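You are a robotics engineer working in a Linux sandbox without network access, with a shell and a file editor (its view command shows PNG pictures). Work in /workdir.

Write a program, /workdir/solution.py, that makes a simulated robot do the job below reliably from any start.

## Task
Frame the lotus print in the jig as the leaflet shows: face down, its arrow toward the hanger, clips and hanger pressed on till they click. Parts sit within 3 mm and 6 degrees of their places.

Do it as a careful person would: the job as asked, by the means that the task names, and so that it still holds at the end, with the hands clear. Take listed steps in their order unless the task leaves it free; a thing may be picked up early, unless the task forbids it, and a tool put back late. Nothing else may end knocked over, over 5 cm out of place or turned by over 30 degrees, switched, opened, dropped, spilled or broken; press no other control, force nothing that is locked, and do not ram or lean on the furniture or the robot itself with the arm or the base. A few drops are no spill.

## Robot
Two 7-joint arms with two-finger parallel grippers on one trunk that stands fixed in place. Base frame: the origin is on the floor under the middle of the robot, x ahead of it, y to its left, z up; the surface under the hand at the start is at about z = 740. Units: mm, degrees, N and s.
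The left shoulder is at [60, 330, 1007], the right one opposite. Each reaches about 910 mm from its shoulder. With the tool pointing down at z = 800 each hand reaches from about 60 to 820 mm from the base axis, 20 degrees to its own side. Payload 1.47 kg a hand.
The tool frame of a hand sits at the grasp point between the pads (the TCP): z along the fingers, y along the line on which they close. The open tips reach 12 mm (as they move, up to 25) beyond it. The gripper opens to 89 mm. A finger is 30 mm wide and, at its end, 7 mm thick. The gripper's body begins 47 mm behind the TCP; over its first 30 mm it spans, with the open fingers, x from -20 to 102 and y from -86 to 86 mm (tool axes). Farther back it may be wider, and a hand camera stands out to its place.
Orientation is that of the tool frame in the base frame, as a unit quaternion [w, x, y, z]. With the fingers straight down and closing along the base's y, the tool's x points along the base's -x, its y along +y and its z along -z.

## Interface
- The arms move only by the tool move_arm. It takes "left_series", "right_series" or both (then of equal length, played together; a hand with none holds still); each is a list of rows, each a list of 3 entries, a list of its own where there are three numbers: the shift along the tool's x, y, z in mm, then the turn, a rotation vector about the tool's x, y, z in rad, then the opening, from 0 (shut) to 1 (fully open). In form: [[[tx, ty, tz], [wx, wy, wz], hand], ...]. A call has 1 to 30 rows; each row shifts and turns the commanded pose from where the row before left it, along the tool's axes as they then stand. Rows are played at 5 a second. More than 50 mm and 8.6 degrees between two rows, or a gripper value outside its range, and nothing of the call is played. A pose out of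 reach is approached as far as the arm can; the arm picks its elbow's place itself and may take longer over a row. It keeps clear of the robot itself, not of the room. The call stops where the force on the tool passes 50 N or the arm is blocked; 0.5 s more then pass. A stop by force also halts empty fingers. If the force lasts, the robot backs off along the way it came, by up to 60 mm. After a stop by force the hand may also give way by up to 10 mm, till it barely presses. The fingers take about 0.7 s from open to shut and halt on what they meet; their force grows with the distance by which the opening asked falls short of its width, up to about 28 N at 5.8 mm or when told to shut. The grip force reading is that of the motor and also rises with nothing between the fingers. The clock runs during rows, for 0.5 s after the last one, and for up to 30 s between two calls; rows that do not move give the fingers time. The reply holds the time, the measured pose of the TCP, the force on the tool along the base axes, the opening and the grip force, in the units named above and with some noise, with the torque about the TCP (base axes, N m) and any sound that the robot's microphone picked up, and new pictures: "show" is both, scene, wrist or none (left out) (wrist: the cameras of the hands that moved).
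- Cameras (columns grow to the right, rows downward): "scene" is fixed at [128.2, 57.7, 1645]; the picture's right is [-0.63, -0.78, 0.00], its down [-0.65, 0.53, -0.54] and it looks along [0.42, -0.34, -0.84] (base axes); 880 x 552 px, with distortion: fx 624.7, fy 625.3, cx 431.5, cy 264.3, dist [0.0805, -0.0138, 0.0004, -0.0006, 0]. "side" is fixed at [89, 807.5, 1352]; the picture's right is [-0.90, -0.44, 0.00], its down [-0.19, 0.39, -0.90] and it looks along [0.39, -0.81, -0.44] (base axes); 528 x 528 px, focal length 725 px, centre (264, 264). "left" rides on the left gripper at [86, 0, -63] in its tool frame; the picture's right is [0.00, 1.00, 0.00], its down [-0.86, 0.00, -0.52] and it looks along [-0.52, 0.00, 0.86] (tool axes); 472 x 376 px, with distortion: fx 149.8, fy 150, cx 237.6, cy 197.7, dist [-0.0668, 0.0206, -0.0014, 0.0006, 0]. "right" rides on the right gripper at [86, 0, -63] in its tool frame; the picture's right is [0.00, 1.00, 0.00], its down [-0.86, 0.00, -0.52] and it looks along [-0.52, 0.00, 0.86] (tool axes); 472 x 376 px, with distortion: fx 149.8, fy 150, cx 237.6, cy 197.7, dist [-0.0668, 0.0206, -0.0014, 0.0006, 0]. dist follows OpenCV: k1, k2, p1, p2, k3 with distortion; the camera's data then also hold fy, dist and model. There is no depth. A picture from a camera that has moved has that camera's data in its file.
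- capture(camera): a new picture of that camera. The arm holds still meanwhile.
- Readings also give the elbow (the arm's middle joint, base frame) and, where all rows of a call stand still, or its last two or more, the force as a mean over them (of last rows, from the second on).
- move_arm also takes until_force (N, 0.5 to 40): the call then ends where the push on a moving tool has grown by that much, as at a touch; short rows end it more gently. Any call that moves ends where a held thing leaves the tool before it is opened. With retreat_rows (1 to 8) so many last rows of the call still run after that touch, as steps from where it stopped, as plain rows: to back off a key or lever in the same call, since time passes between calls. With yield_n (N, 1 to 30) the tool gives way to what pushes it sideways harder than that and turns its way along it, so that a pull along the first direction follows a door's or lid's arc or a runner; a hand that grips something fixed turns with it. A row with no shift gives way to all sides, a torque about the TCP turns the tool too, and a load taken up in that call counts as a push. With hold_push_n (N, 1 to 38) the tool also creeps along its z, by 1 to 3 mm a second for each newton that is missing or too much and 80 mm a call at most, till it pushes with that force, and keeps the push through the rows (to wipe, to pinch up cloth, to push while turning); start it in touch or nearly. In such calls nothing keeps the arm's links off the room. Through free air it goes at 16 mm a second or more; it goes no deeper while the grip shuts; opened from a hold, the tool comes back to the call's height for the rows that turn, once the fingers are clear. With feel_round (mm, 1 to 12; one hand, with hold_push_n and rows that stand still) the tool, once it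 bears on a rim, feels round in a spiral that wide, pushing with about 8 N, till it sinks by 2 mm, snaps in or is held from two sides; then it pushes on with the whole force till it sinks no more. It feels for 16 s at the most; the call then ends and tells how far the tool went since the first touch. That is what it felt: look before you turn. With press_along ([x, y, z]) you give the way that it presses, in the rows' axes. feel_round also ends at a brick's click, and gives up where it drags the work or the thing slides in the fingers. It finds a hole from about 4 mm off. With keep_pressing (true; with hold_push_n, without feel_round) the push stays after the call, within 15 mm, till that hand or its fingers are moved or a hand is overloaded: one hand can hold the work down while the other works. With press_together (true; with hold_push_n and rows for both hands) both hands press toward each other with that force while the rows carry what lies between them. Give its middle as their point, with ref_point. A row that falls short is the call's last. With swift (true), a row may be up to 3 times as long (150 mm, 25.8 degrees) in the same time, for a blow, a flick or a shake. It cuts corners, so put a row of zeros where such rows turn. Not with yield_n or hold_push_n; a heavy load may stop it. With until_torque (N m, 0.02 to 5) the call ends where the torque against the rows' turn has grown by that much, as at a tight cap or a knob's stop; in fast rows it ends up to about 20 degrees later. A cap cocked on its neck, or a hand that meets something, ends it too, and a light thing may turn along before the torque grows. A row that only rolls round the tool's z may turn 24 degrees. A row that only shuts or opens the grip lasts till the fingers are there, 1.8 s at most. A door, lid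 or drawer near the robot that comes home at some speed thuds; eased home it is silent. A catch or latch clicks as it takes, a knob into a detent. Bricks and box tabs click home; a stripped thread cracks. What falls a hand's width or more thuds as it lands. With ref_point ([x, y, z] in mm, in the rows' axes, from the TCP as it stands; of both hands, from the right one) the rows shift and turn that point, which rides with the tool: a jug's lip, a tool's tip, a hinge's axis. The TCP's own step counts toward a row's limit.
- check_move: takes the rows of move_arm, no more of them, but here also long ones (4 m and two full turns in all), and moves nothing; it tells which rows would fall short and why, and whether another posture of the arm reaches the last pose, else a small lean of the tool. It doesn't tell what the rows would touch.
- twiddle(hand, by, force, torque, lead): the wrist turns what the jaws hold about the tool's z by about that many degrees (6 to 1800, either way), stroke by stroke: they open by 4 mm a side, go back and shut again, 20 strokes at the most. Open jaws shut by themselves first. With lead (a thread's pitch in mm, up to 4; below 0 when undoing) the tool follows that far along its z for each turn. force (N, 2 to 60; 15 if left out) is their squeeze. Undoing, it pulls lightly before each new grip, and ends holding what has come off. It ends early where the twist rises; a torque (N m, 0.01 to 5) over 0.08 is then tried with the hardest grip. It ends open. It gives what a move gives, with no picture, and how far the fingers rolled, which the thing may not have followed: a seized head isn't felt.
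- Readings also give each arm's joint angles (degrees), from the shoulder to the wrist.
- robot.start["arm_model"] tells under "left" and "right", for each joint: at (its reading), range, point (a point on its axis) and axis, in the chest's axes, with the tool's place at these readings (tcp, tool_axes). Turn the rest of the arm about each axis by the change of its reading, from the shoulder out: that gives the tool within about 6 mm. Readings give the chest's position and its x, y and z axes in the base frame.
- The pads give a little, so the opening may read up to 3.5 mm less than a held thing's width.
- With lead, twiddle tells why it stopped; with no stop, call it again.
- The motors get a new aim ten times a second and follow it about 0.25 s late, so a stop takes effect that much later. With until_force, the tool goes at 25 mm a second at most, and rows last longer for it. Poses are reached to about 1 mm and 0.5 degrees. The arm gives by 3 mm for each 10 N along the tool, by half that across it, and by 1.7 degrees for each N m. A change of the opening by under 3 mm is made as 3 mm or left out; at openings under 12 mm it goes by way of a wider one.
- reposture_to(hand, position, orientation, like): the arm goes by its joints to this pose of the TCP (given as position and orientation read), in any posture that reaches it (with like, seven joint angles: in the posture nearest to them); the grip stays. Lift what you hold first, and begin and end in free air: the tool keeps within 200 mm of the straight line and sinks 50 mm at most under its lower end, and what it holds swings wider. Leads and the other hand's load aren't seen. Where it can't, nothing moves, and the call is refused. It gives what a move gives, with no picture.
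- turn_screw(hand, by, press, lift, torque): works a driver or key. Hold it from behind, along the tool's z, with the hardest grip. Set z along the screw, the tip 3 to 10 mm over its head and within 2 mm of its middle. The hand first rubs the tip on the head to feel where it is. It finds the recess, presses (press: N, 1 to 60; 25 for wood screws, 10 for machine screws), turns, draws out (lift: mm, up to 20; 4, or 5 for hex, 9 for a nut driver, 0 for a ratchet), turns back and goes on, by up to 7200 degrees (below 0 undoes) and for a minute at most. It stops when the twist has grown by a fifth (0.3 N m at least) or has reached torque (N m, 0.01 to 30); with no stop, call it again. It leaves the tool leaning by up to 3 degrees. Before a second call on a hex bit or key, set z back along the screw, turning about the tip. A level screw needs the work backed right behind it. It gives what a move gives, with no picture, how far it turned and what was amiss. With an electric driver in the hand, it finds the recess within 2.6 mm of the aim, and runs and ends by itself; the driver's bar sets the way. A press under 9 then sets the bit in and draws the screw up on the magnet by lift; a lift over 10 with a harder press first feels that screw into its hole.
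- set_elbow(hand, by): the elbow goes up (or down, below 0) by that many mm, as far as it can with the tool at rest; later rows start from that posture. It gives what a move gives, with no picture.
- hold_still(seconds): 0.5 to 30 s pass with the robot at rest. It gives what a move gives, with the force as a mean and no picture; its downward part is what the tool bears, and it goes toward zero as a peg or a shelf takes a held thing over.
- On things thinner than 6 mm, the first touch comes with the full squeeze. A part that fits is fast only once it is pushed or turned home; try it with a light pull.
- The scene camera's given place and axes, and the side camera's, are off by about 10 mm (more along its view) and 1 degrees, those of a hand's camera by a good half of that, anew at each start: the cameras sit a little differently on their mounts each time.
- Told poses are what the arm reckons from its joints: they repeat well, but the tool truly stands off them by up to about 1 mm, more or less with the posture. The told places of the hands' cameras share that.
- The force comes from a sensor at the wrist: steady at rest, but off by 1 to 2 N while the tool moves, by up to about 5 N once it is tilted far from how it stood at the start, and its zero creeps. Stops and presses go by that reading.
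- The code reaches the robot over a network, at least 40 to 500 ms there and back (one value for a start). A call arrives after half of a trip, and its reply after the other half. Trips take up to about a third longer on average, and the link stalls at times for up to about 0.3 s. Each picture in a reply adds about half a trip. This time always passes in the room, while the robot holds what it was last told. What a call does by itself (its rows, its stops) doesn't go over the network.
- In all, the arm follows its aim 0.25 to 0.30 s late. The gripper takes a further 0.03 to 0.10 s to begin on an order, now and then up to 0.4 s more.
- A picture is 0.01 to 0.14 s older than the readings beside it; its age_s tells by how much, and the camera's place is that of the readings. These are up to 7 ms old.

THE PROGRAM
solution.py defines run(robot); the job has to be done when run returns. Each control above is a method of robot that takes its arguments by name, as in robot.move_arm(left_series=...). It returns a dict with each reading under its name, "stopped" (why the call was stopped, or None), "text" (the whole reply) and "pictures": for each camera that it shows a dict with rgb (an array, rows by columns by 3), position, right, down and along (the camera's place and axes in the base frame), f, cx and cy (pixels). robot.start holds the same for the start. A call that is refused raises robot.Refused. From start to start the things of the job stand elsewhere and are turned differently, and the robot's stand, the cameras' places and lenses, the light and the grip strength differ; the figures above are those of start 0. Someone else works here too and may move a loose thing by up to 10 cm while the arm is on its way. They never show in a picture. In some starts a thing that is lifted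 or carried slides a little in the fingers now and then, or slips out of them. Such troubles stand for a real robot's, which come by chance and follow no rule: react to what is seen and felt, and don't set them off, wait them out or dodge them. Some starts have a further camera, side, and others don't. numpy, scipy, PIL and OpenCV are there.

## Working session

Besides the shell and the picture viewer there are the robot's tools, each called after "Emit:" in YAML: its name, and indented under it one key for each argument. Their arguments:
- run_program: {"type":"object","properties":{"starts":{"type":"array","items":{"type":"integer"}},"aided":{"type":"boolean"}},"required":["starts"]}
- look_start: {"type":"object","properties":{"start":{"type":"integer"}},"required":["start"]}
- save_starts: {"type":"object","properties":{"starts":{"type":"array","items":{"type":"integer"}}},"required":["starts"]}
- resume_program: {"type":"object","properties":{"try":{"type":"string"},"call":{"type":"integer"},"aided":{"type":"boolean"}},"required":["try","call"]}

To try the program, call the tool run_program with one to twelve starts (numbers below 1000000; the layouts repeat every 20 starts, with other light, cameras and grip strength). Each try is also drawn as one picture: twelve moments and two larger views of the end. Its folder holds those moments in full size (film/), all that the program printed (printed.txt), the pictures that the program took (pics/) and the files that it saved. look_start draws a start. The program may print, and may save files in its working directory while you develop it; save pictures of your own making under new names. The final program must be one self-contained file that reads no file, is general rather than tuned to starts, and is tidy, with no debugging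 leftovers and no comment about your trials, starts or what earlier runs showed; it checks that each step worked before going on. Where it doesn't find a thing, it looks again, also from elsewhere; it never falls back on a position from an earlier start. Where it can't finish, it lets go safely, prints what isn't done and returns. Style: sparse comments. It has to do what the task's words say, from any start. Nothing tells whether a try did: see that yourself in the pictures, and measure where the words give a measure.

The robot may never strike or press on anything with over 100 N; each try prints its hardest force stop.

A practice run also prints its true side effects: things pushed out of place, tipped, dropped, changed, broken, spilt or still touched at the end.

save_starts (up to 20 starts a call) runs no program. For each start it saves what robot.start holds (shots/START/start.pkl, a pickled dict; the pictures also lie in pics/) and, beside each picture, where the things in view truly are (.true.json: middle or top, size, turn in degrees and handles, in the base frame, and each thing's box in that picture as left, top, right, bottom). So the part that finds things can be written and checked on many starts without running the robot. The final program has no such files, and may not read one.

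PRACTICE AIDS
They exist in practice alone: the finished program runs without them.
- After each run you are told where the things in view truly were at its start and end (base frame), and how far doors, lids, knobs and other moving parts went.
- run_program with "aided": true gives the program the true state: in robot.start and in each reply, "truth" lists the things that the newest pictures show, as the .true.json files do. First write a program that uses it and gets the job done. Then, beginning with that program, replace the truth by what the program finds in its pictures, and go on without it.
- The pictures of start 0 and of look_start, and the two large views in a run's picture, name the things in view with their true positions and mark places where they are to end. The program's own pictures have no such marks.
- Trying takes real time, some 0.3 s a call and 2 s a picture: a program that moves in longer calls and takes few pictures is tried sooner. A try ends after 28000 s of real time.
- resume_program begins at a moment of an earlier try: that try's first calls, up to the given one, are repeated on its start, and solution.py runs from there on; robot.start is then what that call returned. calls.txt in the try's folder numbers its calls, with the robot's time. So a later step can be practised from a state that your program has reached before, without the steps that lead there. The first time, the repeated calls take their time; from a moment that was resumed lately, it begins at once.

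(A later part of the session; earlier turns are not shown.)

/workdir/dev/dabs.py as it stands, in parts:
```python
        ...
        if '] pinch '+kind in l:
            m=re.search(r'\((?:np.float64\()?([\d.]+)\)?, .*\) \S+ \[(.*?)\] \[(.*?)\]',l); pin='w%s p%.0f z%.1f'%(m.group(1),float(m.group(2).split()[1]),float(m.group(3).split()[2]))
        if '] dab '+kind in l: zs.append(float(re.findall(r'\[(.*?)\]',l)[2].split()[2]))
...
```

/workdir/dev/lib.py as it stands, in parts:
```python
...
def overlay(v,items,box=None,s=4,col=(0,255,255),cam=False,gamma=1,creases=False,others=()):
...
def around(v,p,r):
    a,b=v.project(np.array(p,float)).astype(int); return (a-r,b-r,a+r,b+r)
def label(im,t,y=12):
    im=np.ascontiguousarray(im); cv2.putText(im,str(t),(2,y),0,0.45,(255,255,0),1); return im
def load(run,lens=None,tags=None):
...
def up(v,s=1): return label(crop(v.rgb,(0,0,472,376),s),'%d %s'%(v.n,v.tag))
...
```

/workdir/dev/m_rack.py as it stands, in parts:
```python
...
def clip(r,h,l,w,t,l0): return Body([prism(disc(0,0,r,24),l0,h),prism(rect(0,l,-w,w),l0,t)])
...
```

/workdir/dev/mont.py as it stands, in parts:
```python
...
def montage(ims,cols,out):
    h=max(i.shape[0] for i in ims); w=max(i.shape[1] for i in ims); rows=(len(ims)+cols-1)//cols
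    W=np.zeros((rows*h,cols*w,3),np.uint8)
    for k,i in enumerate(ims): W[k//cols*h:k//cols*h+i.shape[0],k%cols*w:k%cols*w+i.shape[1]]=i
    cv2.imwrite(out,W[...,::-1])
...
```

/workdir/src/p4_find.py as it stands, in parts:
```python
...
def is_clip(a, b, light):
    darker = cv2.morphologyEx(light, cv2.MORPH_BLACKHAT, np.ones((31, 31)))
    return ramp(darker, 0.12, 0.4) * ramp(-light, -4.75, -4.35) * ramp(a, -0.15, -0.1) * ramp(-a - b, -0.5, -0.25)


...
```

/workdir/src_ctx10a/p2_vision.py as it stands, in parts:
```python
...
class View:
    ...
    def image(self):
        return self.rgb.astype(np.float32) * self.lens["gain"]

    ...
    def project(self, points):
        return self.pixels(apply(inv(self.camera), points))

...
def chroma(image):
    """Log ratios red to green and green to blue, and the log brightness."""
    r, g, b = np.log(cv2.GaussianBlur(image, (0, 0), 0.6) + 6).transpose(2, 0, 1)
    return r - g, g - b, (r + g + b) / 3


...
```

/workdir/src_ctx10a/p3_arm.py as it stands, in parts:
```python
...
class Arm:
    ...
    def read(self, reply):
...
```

```bash
cd /workdir && sed -n '/CKPT far right key/,/CKPT far left key/p' runs/021_start78/log.txt | grep -v "~~~\|^    \|^ *^\|File \|Traceback\|^$" | sed 's/  */ /g; s/np.float64//g' | awk '/\] dab /{n++; if(n%4!=1) next} {print}' | cut -c1-170 | head -150
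```

```text
[c125 p47] CKPT far right key 125
[c128 p49] part key (391.3 -458.1 757.6 y22.3 t0.0) [1.28 1.21] 4.44
[c128 p49] pinch key (391.3 -458.1 757.6 y22.3 t0.0) (12, 20, True) 22.0 [ -0. -12. 0.] [ 0. -0. 26.76]
[c130 p50] last look key 1.01 287.67
[c132 p50] take key 12 12.0 [0.38 0.78 0.09] [-0.5 0.4 -0.2]
[c135 p51] in hand key [ 1. 0.26 0. -0. 0. 0.03] [0.56]
[c135 p51] pocket 1.0 30.0
[c135 p51] seat key 0 26 [-2.66 -0.5 0. ] 0.08
[c137 p51] dab key [-0.5 -0.1] [-0.75 -0.27 14.4 ] [-0.2 0. 0. ] [0.02, -0.05, 0.04]
[c145 p51] dab key [ 2.6 -0.3] [ 2.72 -0.08 12.6 ] [-1. -0.1 -0.3] [0.04, -0.11, 0.04]
<run_path>.Lost: the key slipped out of the fingers
[c155 p54] part key (561.8 -319.4 767.8 y43.2 t8.2) [1.69 1.72 1.75] 4.96
[c157 p56] part key (561.1 -319.4 766.3 y41.5 t7.4) [0.98 1.29] 3.72
[c157 p56] pinch key (561.1 -319.4 766.3 y41.5 t7.4) (12, 17, True) -139.0 [ 1.79 0. -0. ] [-0. 0. 29.1]
[c158 p57] last look key 0.81 272.78
[c160 p57] take key 12 0.0 [-0.06 -0.52 0.8 ] [-0.7 0.2 -0.1]
<run_path>.Lost: the key was missed by the fingers
[c165 p60] part key (561.8 -319.5 767.3 y43.1 t0.0) [1.53 1.61 1.89] 5.97
[c167 p62] part key (560.0 -320.0 763.6 y40.2 t7.3) [0.94 1.28] 3.19
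[c169 p64] part key (533.2 -449.6 754.1 y56.3 t0.0) [1.33 1.09] -1.09
[c169 p64] make room [75.46 65.09 6.03] 5.4 {'mount': -135.0, 'backing': -135.0} None
[c171 p65] rack [1.09 0.66 0. ] 0.87 428.0
[c174 p65] take mount 2.0 2.1 [-0.13 0.65 0.49] [-0.8 -0.4 -0.1]
[c175 p65] slid mount -135.0 -135.6 [-0.8 0. 0.2]
[c179 p66] rack [-0.32 -0.12 -0. ] 0.9 313.0
[c182 p66] take backing 4.0 4.4 [-0.35 -0.31 0.56] [-0.5 0.3 -0.3]
[c183 p66] slid backing -135.0 -135.1 [-0.4 0.1 -1.2]
[c189 p68] part key (533.6 -449.4 754.1 y58.1 t0.0) [1.4 1.18] 0.63
[c189 p68] pinch key (533.6 -449.4 754.1 y58.1 t0.0) (20.5, 28.5, False) -90.0 [-0.02 -0. -0. ] [ 3. 0. 23.09]
[c191 p69] last look key 0.77 341.11
[c193 p69] take key 20.5 12.0 [-0.09 0.56 -0.01] [-0.4 0.2 0. ]
[c197 p69] set down key 0.0 0.02 0.18 [-0.7 0.2 0.7]
[c201 p71] part key (368.8 -24.8 752.0 y40.1 t0.0) [1.21 1.22] 1.9
[c201 p71] pinch key (368.8 -24.8 752.0 y40.1 t0.0) (18, 26, True) -50.0 [ 0. 0. -0.] [ 0. -0. 25.1]
[c202 p72] last look key 1.22 321.0
[c204 p72] take key 18 18.1 [ 0.3 -0.37 -0.04] [0. 0.2 0. ]
<run_path>.Lost: the key slipped out of the fingers
[c210 p75] part key (528.3 -247.1 758.1 y83.1 t90.0) [1.58 1.56 1.85] -0.02
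[c212 p77] part key (528.4 -248.7 759.0 y86.6 t96.7) [1.23 1.22] 2.01
[c212 p77] pinch key (528.4 -248.7 759.0 y86.6 t83.3) (18, 26, False) -5.0 [ 6.99 -12.02 0. ] [-9. -0. 28.21]
[c213 p78] last look key 1.4 293.23
[c215 p78] take key 18 18.1 [ 0.09 -0.19 -0.21] [-0.5 0.4 0. ]
[c220 p78] set down key 65.0 6.3 0.43 [-1. 1.9 -0.7]
[c224 p80] part key (363.2 -27.7 752.0 y85.8 t0.0) [1.26 1.2 ] 1.92
[c224 p80] pinch key (363.2 -27.7 752.0 y85.8 t0.0) (18, 26, True) 176.0 [-0. -0. -0.] [-0. -0. 25.1]
[c225 p81] last look key 1.3 318.0
[c227 p81] take key 18 18.1 [ 0.55 -0.2 -0.44] [-0.9 0.3 0.1]
[c229 p82] in hand key [-1.21 -0.05 0. 0. -0. -0.03] [0.9]
[c229 p82] pocket 1.0 18.0
[c229 p82] seat key 0 26 [-1.75 -0.17 0. ] -0.01
[c233 p82] dab key [-0. 0.2] [ 0.52 0.5 11.89] [0.2 0.1 0.5] [-0.06, -0.04, 0.03]
[c241 p82] dab key [ 0.4 -0.4] [ 0.38 -0.35 11.79] [-0.1 -0.1 0.1] [-0.02, -0.12, 0.01]
[c249 p82] dab key [-1.7 -0.5] [-1.32 -0.49 11.59] [ 0.2 -0.2 0.5] [-0.01, -0.06, 0.03]
[c257 p82] dab key [1.7 0.6] [ 1.8 1.63 11.79] [0.2 0.2 0.2] [-0.07, -0.07, 0.03]
[c265 p82] dab key [-2. -1.] [-1.53 0.01 11.79] [0. 0.1 0.4] [-0.08, -0.08, 0.02]
[c271 p83] in hand key [ 1.84 0.02 0. -0. -0. 0.02] [0.78]
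[c271 p83] pocket 1.0 17.0
[c271 p83] seat key 0 26 [-1.25 -0.58 0. ] -0.06
[c275 p83] dab key [ 1.1 -0.1] [ 1.46 -0.79 13.39] [-0.1 0.1 0.5] [-0.07, -0.1, 0.02]
[c283 p83] dab key [ 0.4 -0.4] [ 2.02 0.34 13.79] [0.1 0. 0.7] [-0.06, -0.08, 0.02]
[c291 p83] dab key [ 0.4 -0.7] [ 1.17 -0.51 13.49] [-0.3 -0.2 0.7] [-0.02, -0.1, 0.02]
[c299 p83] dab key [ 0.2 -1. ] [ 0.54 -0.58 13.69] [-0.3 -0.1 0.8] [-0.05, -0.12, 0.0]
[c307 p83] dab key [ 2.7 -1.1] [ 3.01 -1.64 13.49] [ 0.2 -0.4 0.2] [0.0, -0.09, 0.01]
[c315 p83] set down key 0.0 0.0 1.6 [-0.9 0.3 0.3]
<run_path>.Trouble: the key does not find its place
[c320 p85] part key (363.6 -29.1 752.0 y130.8 t0.0) [1.25 1.29] 1.7
[c320 p85] pinch key (363.6 -29.1 752.0 y130.8 t0.0) (18, 26, True) -139.0 [-0. 0. -0.] [ 0. 0. 25.1]
[c321 p86] last look key 1.31 322.78
[c323 p86] take key 18 18.1 [ 0.67 -0.31 -0.64] [-0.4 0.7 0.3]
[c325 p87] in hand key [-2.17 -0.09 0. -0. -0. 0.02] [1.]
[c325 p87] pocket 0.95 20.0
[c325 p87] seat key 0 26 [-0.93 0.62 0. ] -0.0
[c329 p87] dab key [-0.3 -0.4] [-0.52 0.28 11.49] [-0.4 -0.4 0.7] [-0.05, -0.11, 0.01]
[c337 p87] dab key [-0.5 -0.8] [ 0.46 -0.29 11.49] [-0.7 -0.4 0.7] [-0.03, -0.16, 0.01]
[c345 p87] dab key [-0.3 -1.2] [ 0.25 -0.64 13.39] [-0.4 -0.2 1.1] [-0.06, -0.11, 0.01]
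[c353 p87] dab key [0.2 0.4] [ 0.33 0.85 13.19] [ 0.1 -0.2 0.2] [-0.08, -0.04, 0.02]
[c361 p87] dab key [-0.3 -0.1] [ 0.4 0.35 13.59] [-0.4 0.2 0.9] [-0.13, -0.12, 0.02]
[c367 p88] in hand key [ 2.09 0.04 0. -0. -0. 0.02] [0.78]
[c367 p88] pocket 1.0 16.0
[c367 p88] seat key 0 26 [-0.29 -1.05 0. ] -0.03
[c371 p88] dab key [ 1.2 -0.1] [ 1.73 0.01 13.49] [-0.2 -0.3 0.2] [-0.07, -0.13, 0.03]
[c379 p88] dab key [ 0.9 -0.8] [ 1.3 -1.54 13.39] [ 0. -0.5 -0.6] [-0.05, -0.1, 0.02]
[c387 p88] dab key [2.1 0.8] [ 2.16 0.44 13.59] [-0.3 -0.3 -0.2] [-0.08, -0.13, 0.02]
[c395 p88] dab key [1.5 1.2] [ 1.6 1.71 13.59] [-0.2 -0.5 -0.2] [-0.05, -0.14, 0.02]
[c403 p88] dab key [3.5 0.3] [ 3.57 0.72 13.59] [-0.2 -0.4 -0.4] [-0.06, -0.14, 0.02]
[c411 p88] set down key 0.0 0.0 1.5 [-0.5 0.4 0.4]
<run_path>.Trouble: the key does not find its place
[c416 p90] part key (363.6 -28.7 752.0 y130.3 t0.0) [1.23 1.22] 1.93
[c416 p90] pinch key (363.6 -28.7 752.0 y130.3 t0.0) (18, 26, True) -140.0 [ 0. 0. -0.] [-0. 0. 25.1]
[c417 p91] last look key 1.38 321.78
[c419 p91] take key 18 18.1 [-0.33 -0.13 0.96] [-1.1 0.6 -0.2]
[c421 p92] in hand key [-1.62 -0.03 -0. -0. -0. 0.04] [0.97]
[c421 p92] pocket 1.0 8.0
[c422 p93] jig [ 0.29 -0.17 0. ] 0.93 114.0
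[c423 p94] in hand key [-0.04 0.01 0. -0. -0. 0.03] [0.9]
[c423 p94] pocket 1.0 9.0
[c424 p95] jig [0.3 0.16 0. ] 0.93 115.0
[c425 p96] in hand key [ 0.02 -0.07 0. 0. -0. -0.01] [0.9]
[c425 p96] pocket 1.0 12.0
[c426 p97] jig [-0.17 -0.13 0. ] 0.95 115.0
[c427 p98] in hand key [-0.02 0.03 0. -0. -0. 0. ] [0.87]
[c427 p98] pocket 1.0 12.0
[c428 p99] jig [-0.02 0.01 0. ] 0.91 116.0
[c431 p99] set down key 0.0 0.0 -0.6 [-0.8 0.6 0.4]
<run_path>.Trouble: the key does not find its place
[c436 p101] part key (366.2 -26.8 752.0 y130.0 t0.0) [1.24 1.2 ] 1.79
[c436 p101] pinch key (366.2 -26.8 752.0 y130.0 t0.0) (18, 26, True) -140.0 [0. 0. 0.] [-0. 0. 25.1]
[c437 p102] last look key 1.36 318.89
[c439 p102] take key 18 18.1 [-0.14 -0.19 0.36] [-0.6 0.7 0.4]
[c441 p103] in hand key [-1.59 -0.03 0. 0. -0. -0.01] [0.94]
[c441 p103] pocket 1.0 12.0
[c442 p104] jig [-0.2 0.12 0. ] 0.94 113.0
[c443 p105] in hand key [-0.06 -0.02 0. 0. -0. -0.01] [0.97]
[c443 p105] pocket 0.89 9.0
[c444 p106] jig [ 0.26 -0.33 0. ] 0.94 112.0
[c445 p107] in hand key [ 0.03 0.09 0. -0. -0. 0.02] [0.87]
[c445 p107] pocket 1.0 8.0
[c446 p108] jig [-0.2 0.37 0. ] 0.95 115.0
[c447 p109] in hand key [ 1.73 -0.02 0. -0. -0. 0. ] [0.87]
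[c447 p109] pocket 0.94 18.0
[c447 p109] seat key 0 26 [-0.14 -1.02 0. ] 0.02
[c451 p109] dab key [ 1.1 -0.1] [ 1.5 -0.2 13.29] [-0.2 -0.1 0.3] [-0.06, -0.11, 0.01]
[c459 p109] dab key [2. 0.5] [ 2.14 0.3 13.29] [-0.2 0.7 0.3] [-0.19, -0.12, 0.01]
[c467 p109] dab key [-0.6 -0.6] [ 0.37 0.51 12.99] [-0.3 0.1 0.7] [-0.09, -0.15, 0.01]
[c475 p109] dab key [1.4 0.9] [ 1.93 2.06 13.29] [-0.9 0.3 0.5] [-0.12, -0.22, 0.01]
[c483 p109] dab key [-1.4 0. ] [-1.04 0.37 13.39] [-0.3 0.4 0.5] [-0.14, -0.12, 0.0]
[c491 p109] set down key 0.0 0.0 1.2 [-0.8 0.8 0.7]
<run_path>.Trouble: the key does not find its place
[c493 p109] CKPT far left key 493
[c645 p138] CKPT far right key 645
[c647 p140] part key (563.5 -320.7 766.1 y39.4 t155.5) [1.45 1. ] 1.49
[c649 p142] part key (563.4 -320.6 766.4 y43.9 t152.7) [0.98 1.42] 0.07
[c651 p144] part key (563.1 -320.4 766.1 y43.4 t156.4) [1.19 1.27] 0.54
[c653 p146] part key (563.5 -321.0 765.7 y41.7 t20.2) [1.26 1.18] 1.53
[c660 p152] rack [0.67 0.69 0.01] 0.76 807.0
[c660 p152] part key (563.3 -318.1 767.5 y-145.7 t138.2) [1.23 0.09 0.8 0.12] 0.46
[c660 p152] part key (564.6 -318.2 762.4 y43.2 t90.0) [0.89 0.65] 1.42
[c660 p152] part hanger (528.8 -659.5 749.0 y122.1 t19.5) [1.17 1.11 0.97 0.87] 0.42
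[c660 p152] part clip (326.7 -524.8 755.1 y92.5 t0.0) [1.13 1.42 1. 1.34] -0.73
[c660 p152] part clip (391.4 -552.9 755.1 y-17.7 t0.0) [1.46 0.87 1.23 1.29] -0.4
[c660 p152] part clip (288.7 -393.3 747.1 y86.5 t0.0) [1.41 1.07 1.31 0.29] 0.08
[c660 p152] part clip (315.2 -446.9 755.1 y10.3 t0.0) [0.47 1.39 1.13 1.1 ] 0.2
[c662 p154] part key (563.3 -321.1 766.1 y-140.2 t24.7) [1.48 0.92] 1.74
<run_path>.Trouble: no key can be reached
[c665 p156] part key (563.4 -320.8 766.1 y40.0 t154.9) [0.98 1.48] 1.5
[c672 p162] rack [ 0.25 -0.23 0.01] 0.65 747.0
[c672 p162] part key (563.7 -318.2 767.3 y-140.4 t145.8) [1.32 0.6 0.02] 0.88
[c672 p162] part hanger (529.1 -659.9 748.8 y120.0 t17.0) [1.18 1.09 0.96 0.77] 0.2
[c672 p162] part clip (391.2 -553.0 755.1 y-17.9 t0.0) [1.31 0.99 1.47 0.87] 0.36
[c672 p162] part clip (288.4 -393.4 747.1 y86.0 t0.0) [1.34 0.95 1.39 1.14] 0.34
```

```bash
cd /workdir && sed -n '/CKPT near right clip/,/CKPT hanger/p' runs/021_start72/log.txt | grep -v "~~~\|^    \|^ *^\|File \|Traceback\|^$\|\] push" | sed 's/  */ /g; s/np.float64//g' | awk '/\] dab /{n++; if(n%3!=1) next} {print}' | cut -c1-200 | head -190
```

```text
[c400 p118] CKPT near right clip 400
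[c402 p120] part clip (359.6 -355.9 749.2 y-162.8 t90.6) [1.33 1.11] -1.15
[c402 p120] pinch clip (359.6 -355.9 749.2 y-162.8 t90.6) (14, 22, False) -163.0 [-0.59 0. -0. ] [ 6. 0. 25.39]
[c403 p121] last look clip 1.36 222.78
[c405 p121] take clip 14 14.0 [ 0.38 -0.64 0.49] [-0.5 -0.2 0.5]
[c409 p121] set down clip 0.0 90.0 -0.33 [-0.4 0.2 0.8]
[c413 p123] part clip (434.9 -13.3 754.1 y-139.9 t89.3) [1.45 1.64] -1.38
[c413 p123] pinch clip (434.9 -13.3 754.1 y-139.9 t89.3) (14, 22, False) -50.0 [ 4.87 0. -0. ] [-13. 0. 20.65]
[c414 p124] last look clip 1.21 313.11
[c416 p124] take clip 14 13.6 [0.33 0.07 0.6 ] [-0.6 0.3 0.9]
[c420 p124] set down clip 65.0 24.31 -0.82 [-1.8 0.3 -0.3]
[c424 p126] part clip (433.2 -11.2 752.6 y79.5 t0.0) [1.26 1.49] -0.04
[c424 p126] pinch clip (433.2 -11.2 752.6 y79.5 t0.0) (14, 22, True) 155.0 [ 0. 0. -0.] [ 0. -0. 24.06]
[c425 p127] last look clip 1.57 334.0
[c427 p127] take clip 14 13.6 [-0.12 0.08 -0.4 ] [-0.7 0.4 0.7]
<run_path>.Lost: the clip slipped out of the fingers
[c433 p130] part clip (461.3 -294.1 773.7 y86.0 t0.0) [0.35 1.16 0.32] 0.33
[c433 p130] part clip (349.2 -472.2 754.7 y-58.4 t0.0) [1.2 1.18 1.22] -1.53
[c435 p132] part clip (409.0 -526.0 754.7 y31.5 t0.0) [1.3 1.03] 0.7
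[c435 p132] pinch clip (409.0 -526.0 754.7 y31.5 t0.0) (14, 22, True) 122.0 [-0. -0. -0.] [ 0. 0. 24.06]
[c436 p133] last look clip 1.13 348.46
[c438 p133] take clip 14 14.0 [0.43 0.08 0.36] [-0.7 0.4 0.6]
[c440 p134] in hand clip [-1.27 0.14 0. 0. -0. -0.02] [0.71]
[c440 p134] pin 0.18
[c440 p134] seat clip 0 26 [-1.41 0.7 -0. ] 0.0
[c442 p134] dab clip [-0.5 0. ] [ 0.56 -0.29 12. ] [-0.1 0.2 0.6] [-0.03, -0.12, -0.01]
[c448 p134] dab clip [ 5.9 -0.1] [ 6.86 -0.06 12.4 ] [-0.4 -0.1 1.1] [-0.02, -0.11, -0.01]
[c454 p134] dab clip [ 5.9 -0.5] [ 6.56 -0.47 12. ] [-0.3 -0.1 0.9] [-0.01, -0.11, -0.01]
[c460 p134] dab clip [ 4.8 -0.1] [ 4.56 0.52 12.1 ] [-0.1 0.1 1.3] [-0.01, -0.08, -0.01]
[c466 p134] dab clip [5.9 0.5] [ 6.36 0.13 12.2 ] [-0.4 0.3 1.3] [-0.01, -0.13, -0.01]
[c472 p134] dab clip [ 4.9 -1.3] [ 4.37 -1.48 12.2 ] [0.1 0.3 0.7] [-0.02, -0.11, -0.01]
[c478 p134] dab clip [ 5.9 -1.7] [ 5.97 -1.47 12.1 ] [-0.1 0. 1.1] [0.0, -0.09, -0.01]
[c482 p135] in hand clip [-1.11 -0.23 -0. 0. -0. -0.03] [0.68]
[c482 p135] pin 0.17
[c482 p135] seat clip 0 26 [-1.47 0.6 -0. ] 0.0
[c486 p135] dab clip [5.9 0. ] [ 6.46 0.14 12.2 ] [-0.2 -0.1 1. ] [-0.02, -0.13, -0.01]
[c492 p135] dab clip [5.2 0.4] [ 5.97 -0.46 11.8 ] [ 0.3 -0.3 1. ] [-0.02, -0.12, -0.01]
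[c498 p135] dab clip [5.9 0.8] [ 6.76 0.24 12.2 ] [ 0.1 -0.3 1.1] [-0.05, -0.13, -0.01]
[c504 p135] dab clip [ 5.9 -1.1] [ 6.27 -1.26 12. ] [-0.1 0.2 0.9] [-0.05, -0.14, 0.0]
[c510 p135] dab clip [ 3.9 -0.6] [ 4.46 -0.37 11.9 ] [0. 0.2 1.2] [-0.05, -0.14, -0.01]
[c516 p135] dab clip [ 3.2 -0.1] [ 3.46 -0.18 11.9 ] [0. 0.2 1.1] [-0.05, -0.14, -0.01]
[c522 p135] dab clip [3.3 1. ] [ 3.75 1.22 12. ] [ 0. -0.2 1.2] [-0.03, -0.14, -0.01]
[c526 p135] set down clip 0.0 0.0 -0.97 [-0.8 0.6 1.1]
<run_path>.Trouble: the clip does not find its place
[c531 p137] part clip (436.1 -10.7 752.6 y130.1 t0.0) [1.35 1.3 ] 0.34
[c531 p137] pinch clip (436.1 -10.7 752.6 y130.1 t0.0) (14, 22, True) -155.0 [-0. 0. -0.] [-0. 0. 24.06]
[c532 p138] last look clip 1.46 331.56
[c534 p138] take clip 14 14.0 [-0.57 -0.1 0.7 ] [-0.7 0.4 0.4]
[c536 p139] in hand clip [-0.96 0.14 0. -0. -0. -0.01] [0.55]
[c536 p139] pin 0.2
[c536 p139] seat clip 0 26 [-1.05 -0.05 -0. ] 0.0
[c542 p139] dab clip [ 5.9 -0.3] [ 5.59 -0.61 13.07] [-0.1 0. 1. ] [-0.07, -0.16, -0.01]
[c548 p139] dab clip [5.9 0.2] [ 6.04 0.03 13.07] [-0.2 -0.3 0.9] [-0.04, -0.16, -0.01]
[c554 p139] dab clip [ 4.2 -0.3] [ 4.65 -0.56 12.97] [-0.2 0.3 0.9] [-0.05, -0.15, -0.01]
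[c560 p139] dab clip [ 5.9 -1.4] [ 6.2 -1.69 12.77] [-0.5 -0.1 1.3] [-0.02, -0.21, 0.0]
[c566 p139] dab clip [ 3.6 -0.2] [ 3.95 0.08 12.77] [-0.6 -0.2 1.1] [-0.04, -0.17, -0.01]
[c572 p139] dab clip [ 4.2 -1.4] [ 4.75 -0.94 12.67] [-0.2 0.1 1.2] [-0.05, -0.16, -0.01]
[c578 p140] in hand clip [-0.33 -0.06 0. -0. -0. -0.02] [0.66]
[c578 p140] pin 0.17
[c578 p140] seat clip 0 26 [-0.87 0.64 -0. ] 0.0
[c580 p140] dab clip [-0.5 0. ] [ 0.08 0.55 12.87] [-0.1 -0.1 1.1] [-0.05, -0.15, -0.01]
[c586 p140] dab clip [ 5.9 -0.8] [ 5.88 -0.56 12.87] [ 0.1 -0.3 1.2] [0.01, -0.13, -0.01]
[c592 p140] dab clip [4.6 0.7] [ 5.61 0.4 12.77] [-0.1 -0.4 1.2] [0.0, -0.15, -0.01]
[c598 p140] dab clip [ 4.5 -0.9] [ 5.17 -0.65 12.87] [-0.2 0. 1.1] [-0.04, -0.16, -0.01]
[c604 p140] dab clip [ 4.6 -1.5] [ 4.57 -1.85 12.57] [-0.2 0. 1.1] [-0.05, -0.18, -0.01]
[c610 p140] dab clip [3.1 0. ] [ 3.09 0.54 12.97] [-0.1 -0.2 1.4] [-0.01, -0.15, -0.01]
[c612 p140] entered clip 17 [ 2.93 -1.16 7.57] 12.97 1.0 ((164.63315442864504), array([0., 0., 0.]))
[c616 p142] seated clip [ 0.84 -1.55 0.02] [ -0.02 -0.03 -10.88] 0.36 170.0 [((-1.0), (0.34)), ((11.8), (0.26)), ((-4.2), (0.36)), ((17.6), (0.32)), ((-10.9), (0.36))]
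<run_path>.Lost: the clip is not on its pin
[c620 p145] part clip (480.2 -313.5 774.8 y108.3 t180.0) [0.98 1.22 1. ] 1.46
[c622 p147] part clip (348.4 -472.9 754.7 y-53.8 t0.0) [1.22 1.23] 0.14
[c622 p147] pinch clip (348.4 -472.9 754.7 y-53.8 t0.0) (14, 22, True) 51.0 [-0. 0. -0.] [ 0. 0. 24.06]
[c623 p148] last look clip 1.16 348.77
[c625 p148] take clip 14 14.0 [-0.03 0.31 1.16] [-1.3 0.3 0.5]
[c627 p149] in hand clip [-1.67 -0.21 0. 0. -0. -0. ] [0.8]
[c627 p149] pin 0.21
[c627 p149] seat clip 0 26 [-1.24 1.03 -0. ] 0.0
[c631 p149] dab clip [-0.9 -0.4] [-0.96 -1.47 5. ] [ 0. -0.1 0.5] [-0.05, -0.18, -0.01]
[c637 p149] dab clip [-0.7 -0.2] [ 0.14 -0.42 3.4 ] [0. 0.2 0.1] [-0.04, -0.18, -0.01]
[c643 p149] dab clip [-0.3 0.2] [-0.36 0.02 2.9 ] [ 0.1 -0.1 0.8] [-0.01, -0.21, 0.0]
[c649 p149] dab clip [-0.8 -0.1] [-1.33 -0.14 3.9 ] [0.5 0.1 0.2] [-0.03, -0.18, -0.01]
[c655 p149] dab clip [-0.7 0.4] [-0.53 0.17 2.9 ] [0. 0.2 0.7] [-0.09, -0.2, -0.01]
[c661 p149] dab clip [-0.9 0.1] [-1.46 -0.21 4.1 ] [0.8 0.5 0.2] [-0.04, -0.19, 0.0]
[c667 p149] dab clip [-0.8 -0.4] [-0.26 -0. 3.3 ] [ 0.1 -0.1 -0.1] [-0.04, -0.14, 0.0]
[c669 p150] in hand clip [-0.07 -0.12 0. -0. -0. 0.03] [0.74]
[c669 p150] pin 0.18
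[c669 p150] seat clip 0 26 [-1.56 1.96 -0. ] 0.0
[c675 p150] dab clip [-2. 0.2] [-2.22 0.72 4.1 ] [-0.2 0.2 0.1] [-0.05, -0.19, 0.0]
[c681 p150] dab clip [-1. -0.9] [-0.51 -0.65 4.1 ] [-0.3 0.1 0.1] [-0.05, -0.19, 0.0]
[c687 p150] dab clip [-1.1 0.5] [-0.77 0.35 4.2 ] [0.3 0.2 0.2] [-0.07, -0.16, 0.0]
[c693 p150] dab clip [-2.3 -1.4] [-2.36 -1.82 4.1 ] [ 0.1 0.1 -0.2] [-0.04, -0.13, 0.0]
[c699 p150] dab clip [0.2 0.8] [0.42 0.56 3. ] [ 0.2 -0.2 0.8] [-0.02, -0.16, 0.0]
[c705 p150] dab clip [-0. 0.] [ 0.27 -0.02 3. ] [0.2 0.1 0.6] [-0.02, -0.13, 0.0]
[c713 p150] set down clip 0.0 0.0 -0.77 [-0.9 0.4 0.7]
<run_path>.Trouble: the clip does not find its place
[c718 p152] part clip (435.7 -11.4 752.6 y117.6 t0.0) [1.35 1.25] 0.16
[c718 p152] pinch clip (435.7 -11.4 752.6 y117.6 t0.0) (14, 22, True) -152.0 [ 0. -0. 0.] [ 0. 0. 24.06]
[c719 p153] last look clip 1.48 337.89
[c721 p153] take clip 14 14.0 [0.04 0.44 0.1 ] [-0.9 0.5 0.6]
[c723 p154] in hand clip [-0.86 0.12 -0. -0. 0. 0.04] [0.49]
[c723 p154] pin 0.22
[c723 p154] seat clip 0 26 [-1.11 1.09 -0. ] 0.0
[c725 p154] dab clip [-1.7 -0.4] [ 0.47 -0.19 12.77] [-0.2 0. 0.4] [-0.03, -0.14, 0.0]
[c731 p154] dab clip [ 5.9 -0.3] [ 6.27 0.33 13.27] [-0.3 0. 0.1] [-0.06, -0.15, 0.0]
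[c737 p154] dab clip [ 5.9 -1. ] [ 6.48 -1.67 12.47] [-0.2 -0.1 0.3] [-0.01, -0.13, 0.0]
[c743 p154] dab clip [ 5.9 -1.3] [ 7.18 -1.57 11.97] [-0.3 0.1 0.9] [-0.01, -0.15, 0.0]
[c749 p154] dab clip [4.5 0.1] [ 4.97 0.23 12.27] [-0.3 0.2 0.4] [-0.06, -0.16, -0.01]
[c755 p154] dab clip [4.4 0. ] [4.77 0.12 9.17] [-0.4 0.1 0.1] [-0.06, -0.15, 0.0]
[c755 p154] entered clip 16 [4.77 0.12 9.17] 12.27 0.99 ((179.700182606995), array([0., 0., 0.]))
[c759 p156] seated clip [-2.37 1.38 -0.24] [0.05 0.02 5.71] 0.37 163.0 [((-6.6), (0.26)), ((8.2), (0.35)), ((-6.5), (0.34)), ((5.7), (0.37)), ((-19.4), (0.33))]
<run_path>.Lost: the clip is not on its pin
[c763 p159] part clip (414.1 -369.3 746.7 y-2.1 t89.9) [0.74 1.06 0.7 ] -1.85
[c765 p161] part clip (471.6 -314.6 778.8 y99.1 t20.8) [1.33 1.47] -2.5
[c765 p161] pinch clip (471.6 -314.6 778.8 y99.1 t20.8) (14, 22, False) -157.0 [-2.19 -0. -0. ] [-0. 0. 25.61]
[c766 p162] last look clip 1.08 304.11
[c768 p162] take clip 14 0.0 [-1.34 -0.27 5.68] [-1.6 0.3 8.1]
<run_path>.Lost: the clip was missed by the fingers
[c773 p165] part clip (477.6 -318.4 774.7 y55.7 t90.3) [1.81 1.67 1.63] 1.23
[c773 p165] part clip (493.4 -285.3 773.7 y-114.5 t180.0) [0.74 1.17 0.63] 1.04
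[c773 p165] part clip (493.1 -310.5 776.2 y176.0 t120.3) [1.45 1.21 1.73] -5.73
[c775 p167] part clip (406.0 -370.9 746.6 y88.3 t89.8) [0.22 0.6 ] 0.15
<run_path>.Lost: the clip is not where it was
[c775 p167] CKPT near left clip 775
[c777 p169] part clip (399.2 -369.2 748.8 y-8.7 t112.8) [0.53 0.48] 2.13
[c779 p171] part clip (491.6 -297.8 773.7 y-133.8 t180.0) [0.52 0.59] 0.21
[c781 p173] part clip (477.3 -318.8 774.8 y54.3 t89.5) [1.15 1.21] 0.76
[c781 p173] pinch clip (477.3 -318.8 774.8 y54.3 t89.5) (14, 22, False) -126.0 [-0.46 -0. 0. ] [-9. -0. 25.49]
<run_path>.Lost: the clip has something in its way
[c790 p179] part clip (493.5 -286.4 773.7 y-122.6 t0.0) [1. 0.76] 1.43
[c790 p179] part clip (487.7 -307.9 777.4 y76.4 t59.1) [0.77 0.8 ] -0.52
[c790 p179] part clip (493.5 -286.3 773.7 y100.2 t0.0) [0.36 1.22] 1.42
[c790 p179] pinch clip (487.7 -307.9 777.4 y76.4 t59.1) (14, 22, False) 166.0 [-4.43 -0. -0. ] [-13. 0. 24.17]
[c791 p180] last look clip 0.76 294.44
<run_path>.Lost: the clip has something in its way
[c798 p183] part clip (478.7 -315.8 776.5 y62.8 t90.3) [1.7 1.45 2. ] -1.75
[c798 p183] part clip (492.0 -309.9 777.4 y99.3 t58.2) [1.43 1.28 1.27] -1.36
[c800 p185] part clip (478.4 -316.5 775.0 y61.8 t90.1) [1.17 1.04] -0.15
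[c800 p185] pinch clip (478.4 -316.5 775.0 y61.8 t90.1) (14, 22, False) -118.0 [ 0.11 0. -0. ] [17. 0. 25.51]
[c801 p186] last look clip 0.59 266.11
[c803 p186] take clip 14 14.0 [-0.2 -0.53 0.66] [-0.9 0.6 0.5]
[c807 p186] set down clip 0.0 90.0 -0.05 [-1.3 0.4 0.8]
[c811 p188] part clip (433.7 -11.9 753.9 y42.6 t90.6) [1.39 1.43] -1.04
[c811 p188] pinch clip (433.7 -11.9 753.9 y42.6 t90.6) (14, 22, False) 132.0 [ 5.17 -0. -0. ] [-13. 0. 20.63]
[c812 p189] last look clip 1.15 310.9
[c814 p189] take clip 14 13.6 [-0.33 0.83 -0. ] [-0.5 0.4 1.1]
[c818 p189] set down clip 65.0 25.56 -0.49 [-1.8 0.8 -0.1]
[c825 p191] part clip (433.0 -9.8 752.6 y79.7 t0.0) [1.26 1.4 ] 0.13
[c825 p191] pinch clip (433.0 -9.8 752.6 y79.7 t0.0) (14, 22, True) 155.0 [-0. -0. -0.] [ 0. 0. 24.06]
[c826 p192] last look clip 1.52 329.35
[c828 p192] take clip 14 14.0 [ 0.61 0.13 -0. ] [-0.9 0.4 1.4]
[c830 p193] in hand clip [-1.41 -0.02 0. 0. -0. -0.06] [0.55]
[c830 p193] pin 0.16
[c830 p193] seat clip 0 26 [-0.65 0.36 0. ] 0.0
[c836 p193] dab clip [-1.1 0. ] [-1.15 -0.36 4.39] [-0.2 0.1 -0.1] [-0.08, -0.11, 0.0]
[c840 p193] entered clip 5 [-0.73 -0.77 1.29] 5.09 0.99 ((-15.399890746887248), array([-0., 0., -0.]))
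[c844 p195] seated clip [-0.49 -0.46 1.8 ] [ 0.03 -0.17 -1.36] 0.8 173.0 [((-1.4), (0.8)), ((6.9), (0.7)), ((-1.5), (0.8)), ((20.1), (0.56)), ((-4.8), (0.76))]
[c848 p195] height near left clip 1.69
[c854 p195] CKPT far right clip 854
[c856 p197] part clip (495.6 -309.8 777.3 y96.3 t118.7) [1.35 0.88] -1.96
[c856 p197] part clip (495.5 -309.9 777.4 y96.1 t122.3) [1.29 0.86] -1.99
[c856 p197] part clip (494.5 -284.6 773.7 y100.1 t0.0) [0.97 1.05] 1.08
[c856 p197] pinch clip (494.5 -284.6 773.7 y100.1 t0.0) (14, 22, True) -140.0 [-0. -0. 0.] [ 0. 0. 24.06]
[c857 p198] last look clip 0.91 348.88
<run_path>.Lost: the clip has something in its way
[c863 p201] part clip (494.4 -285.5 773.7 y99.8 t0.0) [1.03 1.4 1.55] 1.75
[c866 p203] part clip (494.1 -286.1 773.7 y99.1 t0.0) [0.87 1.28] 1.17
[c866 p203] part clip (494.1 -286.1 773.7 y99.1 t0.0) [0.88 1.3 ] 1.18
[c866 p203] part clip (494.1 -286.1 773.7 y99.1 t0.0) [1.22 0.8 ] 1.14
[c866 p203] pinch clip (494.1 -286.1 773.7 y99.1 t0.0) (14, 22, True) -171.0 [-0. 0. 0.] [ 0. 0. 24.06]
[c867 p204] last look clip 1.02 339.33
<run_path>.Lost: the clip has something in its way
[c873 p207] part clip (494.2 -285.5 773.7 y-93.1 t180.0) [1.25 1.28 1.48] 1.62
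[c875 p209] part clip (494.1 -286.0 773.7 y99.3 t0.0) [0.83 1.31] 1.38
[c875 p209] part clip (494.1 -286.0 773.7 y99.2 t0.0) [0.82 1.32] 1.35
[c875 p209] part clip (496.0 -311.4 775.2 y99.7 t93.7) [0.74 0.71] 0.65
[c875 p209] pinch clip (494.1 -286.0 773.7 y99.3 t0.0) (14, 22, True) -126.0 [ 0. 0. -0.] [-0. 0. 24.06]
[c876 p210] last look clip 1.0 347.11
<run_path>.Lost: the clip has something in its way
[c882 p213] part clip (494.2 -285.5 773.7 y99.4 t0.0) [1.23 1.43 1.45] 1.69
[c884 p215] part clip (494.1 -286.1 773.7 y99.3 t0.0) [1.28 0.97] 1.27
[c884 p215] pinch clip (494.1 -286.1 773.7 y99.3 t0.0) (14, 22, True) -156.0 [-0. 0. 0.] [-0. -0. 24.06]
[c885 p216] last look clip 1.05 345.02
<run_path>.Lost: the clip has something in its way
[c891 p219] part clip (494.3 -285.6 773.7 y-91.4 t180.0) [1.28 1.25 1.6 ] 1.1
[c893 p221] part clip (494.1 -286.2 773.7 y99.1 t0.0) [1.3 0.86] 1.49
[c893 p221] part clip (494.1 -286.2 773.7 y99.2 t0.0) [1.31 0.87] 1.45
[c893 p221] part clip (495.7 -307.8 776.6 y102.5 t18.4) [0.63 0.62] 1.18
[c893 p221] pinch clip (494.1 -286.2 773.7 y99.2 t0.0) (14, 22, True) 174.0 [-0. 0. 0.] [-0. 0. 24.06]
[c894 p222] last look clip 0.9 332.22
<run_path>.Lost: the clip has something in its way
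```

```bash
cd /workdir && cat > dev/v1.py <<'E'
import sys; sys.path.insert(0,'/workdir/dev')
exec(open('/workdir/dev/lib.py').read())
run=sys.argv[1]; ns=[int(a) for a in sys.argv[2].split(',')]; 
V={v.n:v for v in load(run)}
if len(sys.argv)>3:
    p=[float(a) for a in sys.argv[3].split(',')]; r=int(sys.argv[4]) if len(sys.argv)>4 else 60
    ims=[]
    for n in ns:
        v=V[n]; b=around(v,p,r); im=overlay(v,[],b,s=max(1,200//r),gamma=0.8); ims.append(label(cv2.resize(im,(400,400)),n))
else: ims=[up(V[n]) for n in ns]
montage(ims,4 if len(sys.argv)>3 else 3,'/tmp/v.png')
E
python3 dev/v1.py 021_start72 127,128,129,133,138,140,142,149,153,160,196,197 475,-303,772 55
```

```text
(no output)
```

View /tmp/v.png

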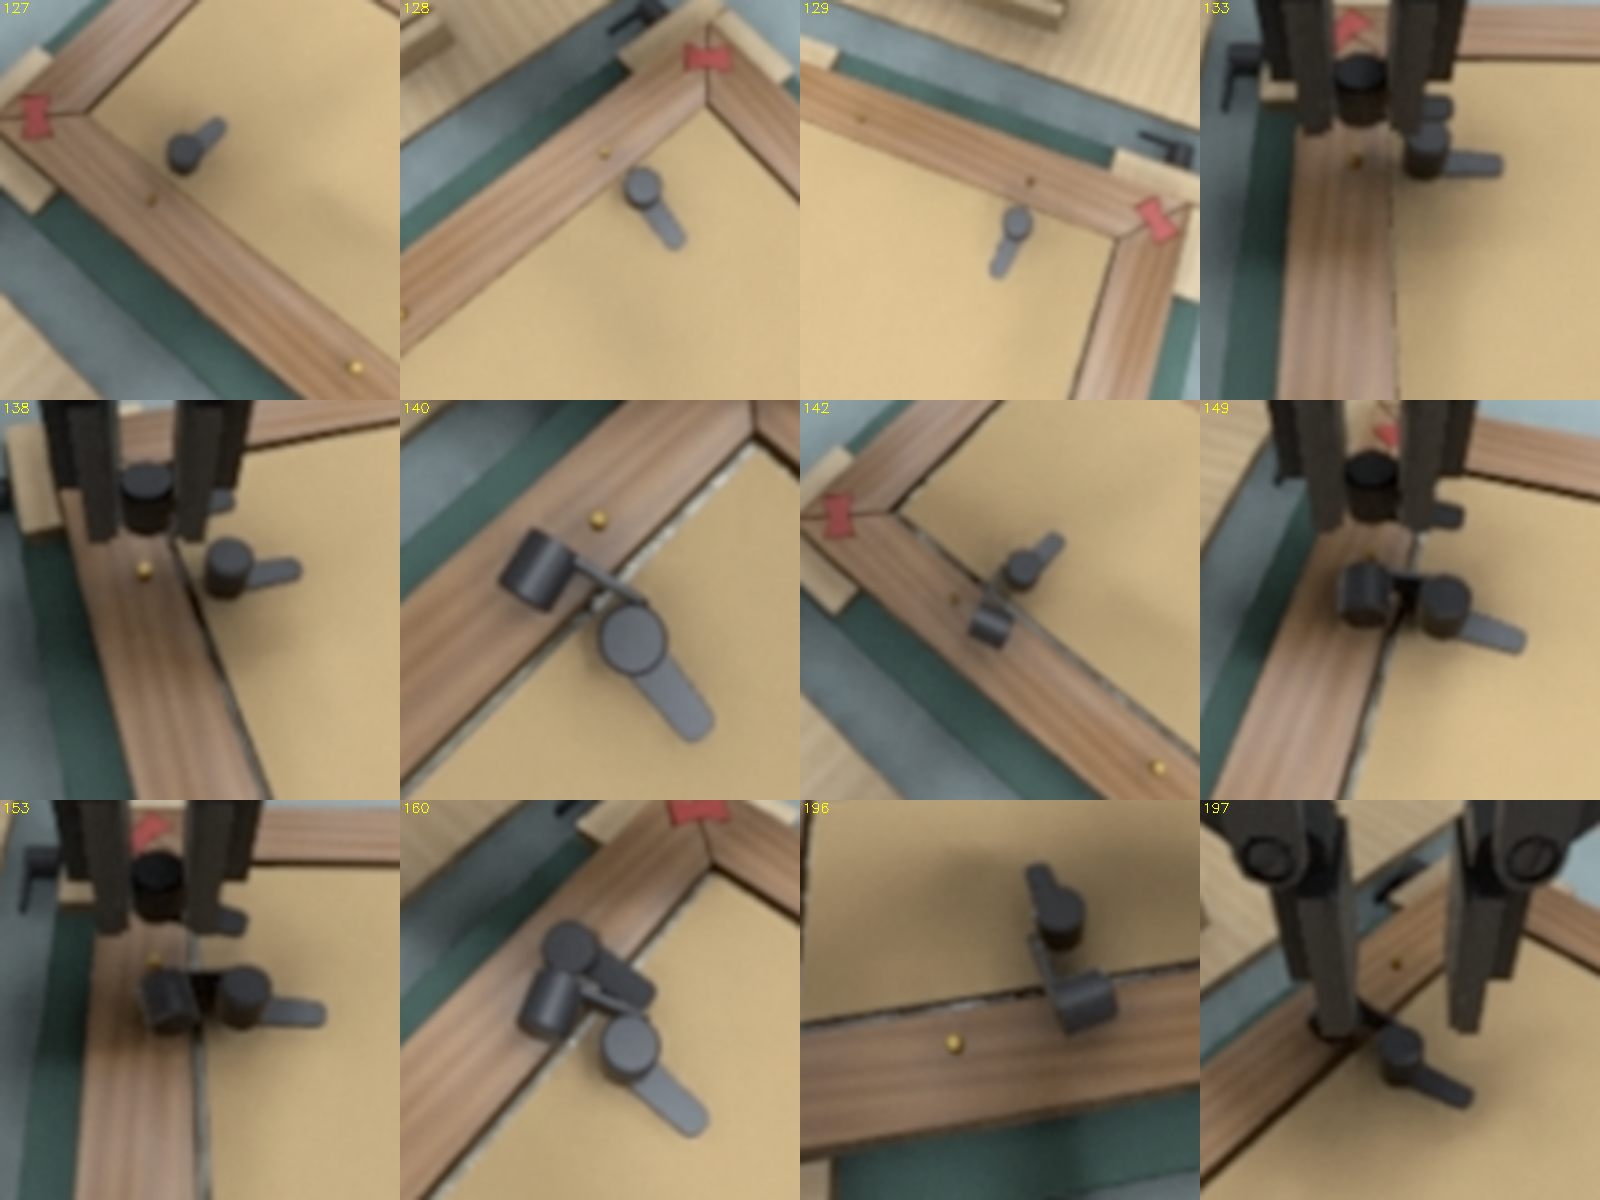

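```bash
cd /workdir && cat > dev/t80.py <<'E'
import sys; sys.path.insert(0,'/workdir/dev')
exec(open('/workdir/dev/lib.py').read())
V={v.n:v for v in load('021_start72')}
ims=[]
for n in (127,128,129,140,178,179):
    v=V[n]; p=np.array([461.3,-294.1,773.7]) if n<150 else np.array([493.5,-286.4,773.7]); x0,y0,x1,y1=around(v,p,30)
    a,b,l=chroma(v.image)
    darker = cv2.morphologyEx(l, cv2.MORPH_BLACKHAT, np.ones((31, 31)))
    for q in (p+(0,0,7),p+(1,17,-4.5),p+(25,0,-7)):
        u,w=v.project(q).round().astype(int); print(n,v.image[w,u].round(),a[w,u].round(2),b[w,u].round(2),l[w,u].round(2),darker[w,u].round(2),is_clip(a,b,l)[w,u].round(2))
    ims.append(cv2.resize(v.image[y0:y1,x0:x1].clip(0,255).astype(np.uint8),(240,240)))
    ims.append(cv2.resize(np.dstack([is_clip(a,b,l)[y0:y1,x0:x1]*255]*3).astype(np.uint8),(240,240)))
montage(ims,6,'/tmp/v.png')
E
python3 dev/t80.py; ls dev; grep -n "is_clip" -r dev/*.py | head
```

```text
127 [50. 53. 58.] -0.04 -0.06 4.09 0.6 1.0
127 [77. 79. 80.] -0.01 -0.01 4.44 0.31 0.52
127 [152. 127.  88.] 0.18 0.35 4.83 0.04 0.0
128 [ 91.  96. 103.] -0.05 -0.07 4.63 0.36 0.25
128 [107. 113. 120.] -0.04 -0.05 4.78 0.27 0.0
128 [188. 160. 111.] 0.15 0.35 5.05 0.0 0.0
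129 [ 93.  99. 106.] -0.05 -0.06 4.66 0.37 0.2
129 [111. 114. 120.] -0.02 -0.04 4.79 0.28 0.0
129 [203. 173. 120.] 0.15 0.35 5.12 0.0 0.0
140 [159. 136.  94.] 0.16 0.34 4.89 0.11 0.0
140 [167. 143. 100.] 0.15 0.34 4.94 0.02 0.0
140 [120. 100.  70.] 0.17 0.34 4.62 0.27 0.0
178 [78. 82. 89.] -0.05 -0.07 4.49 0.35 0.52
178 [102.  94.  82.] 0.07 0.12 4.65 0.33 0.19
178 [171. 146. 101.] 0.15 0.35 4.96 0.03 0.0
179 [30. 27. 23.] 0.08 0.1 3.5 0.88 1.0
179 [46. 42. 39.] 0.07 0.08 3.95 0.61 1.0
179 [98. 79. 53.] 0.2 0.36 4.39 0.04 0.0
ba.py
bars.pkl
base.py
bdrop.py
c1.py
c2.py
c3.py
cal0.pkl
cal1.pkl
cal2.pkl
collect.py
dabs.py
dbg.py
drop.py
e1.py
e2.py
e3.py
e4.py
ed.py
geo.py
kin.py
layouts.pkl
lg.sh
lib.py
m_bar.py
m_bar2.py
m_f.py
m_h.py
m_jig.py
m_rack.py
m_small.py
models.py
mont.py
mv.sh
parts.pkl
planar.npy
r1.py
r2.py
r3.py
r4.py
r5.py
r6.py
r7.py
r8.py
rack.pkl
t1.py
t10.py
t11.py
t12.py
t2.py
t20.py
t21.py
t22.py
t23.py
t24.py
t25.py
t3.py
t30.py
t31.py
t32.py
t33.py
t34.py
t35.py
t4.py
t40.py
t41.py
t42.py
t43.py
t44.py
t45.py
t46.py
t47.py
t5.py
t50.py
t51.py
t52.py
t53.py
t54.py
t55.py
t6.py
t60.py
t61.py
t62.py
t63.py
t64.py
t65.py
t7.py
t70.py
t71.py
t72.py
t73.py
t8.py
t80.py
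t9.py
v1.py
dev/t80.py:10:        u,w=v.project(q).round().astype(int); print(n,v.image[w,u].round(),a[w,u].round(2),b[w,u].round(2),l[w,u].round(2),darker[w,u].round(2),is_clip(a,b,l)[w,u].round(2))
dev/t80.py:12:    ims.append(cv2.resize(np.dstack([is_clip(a,b,l)[y0:y1,x0:x1]*255]*3).astype(np.uint8),(240,240)))
```

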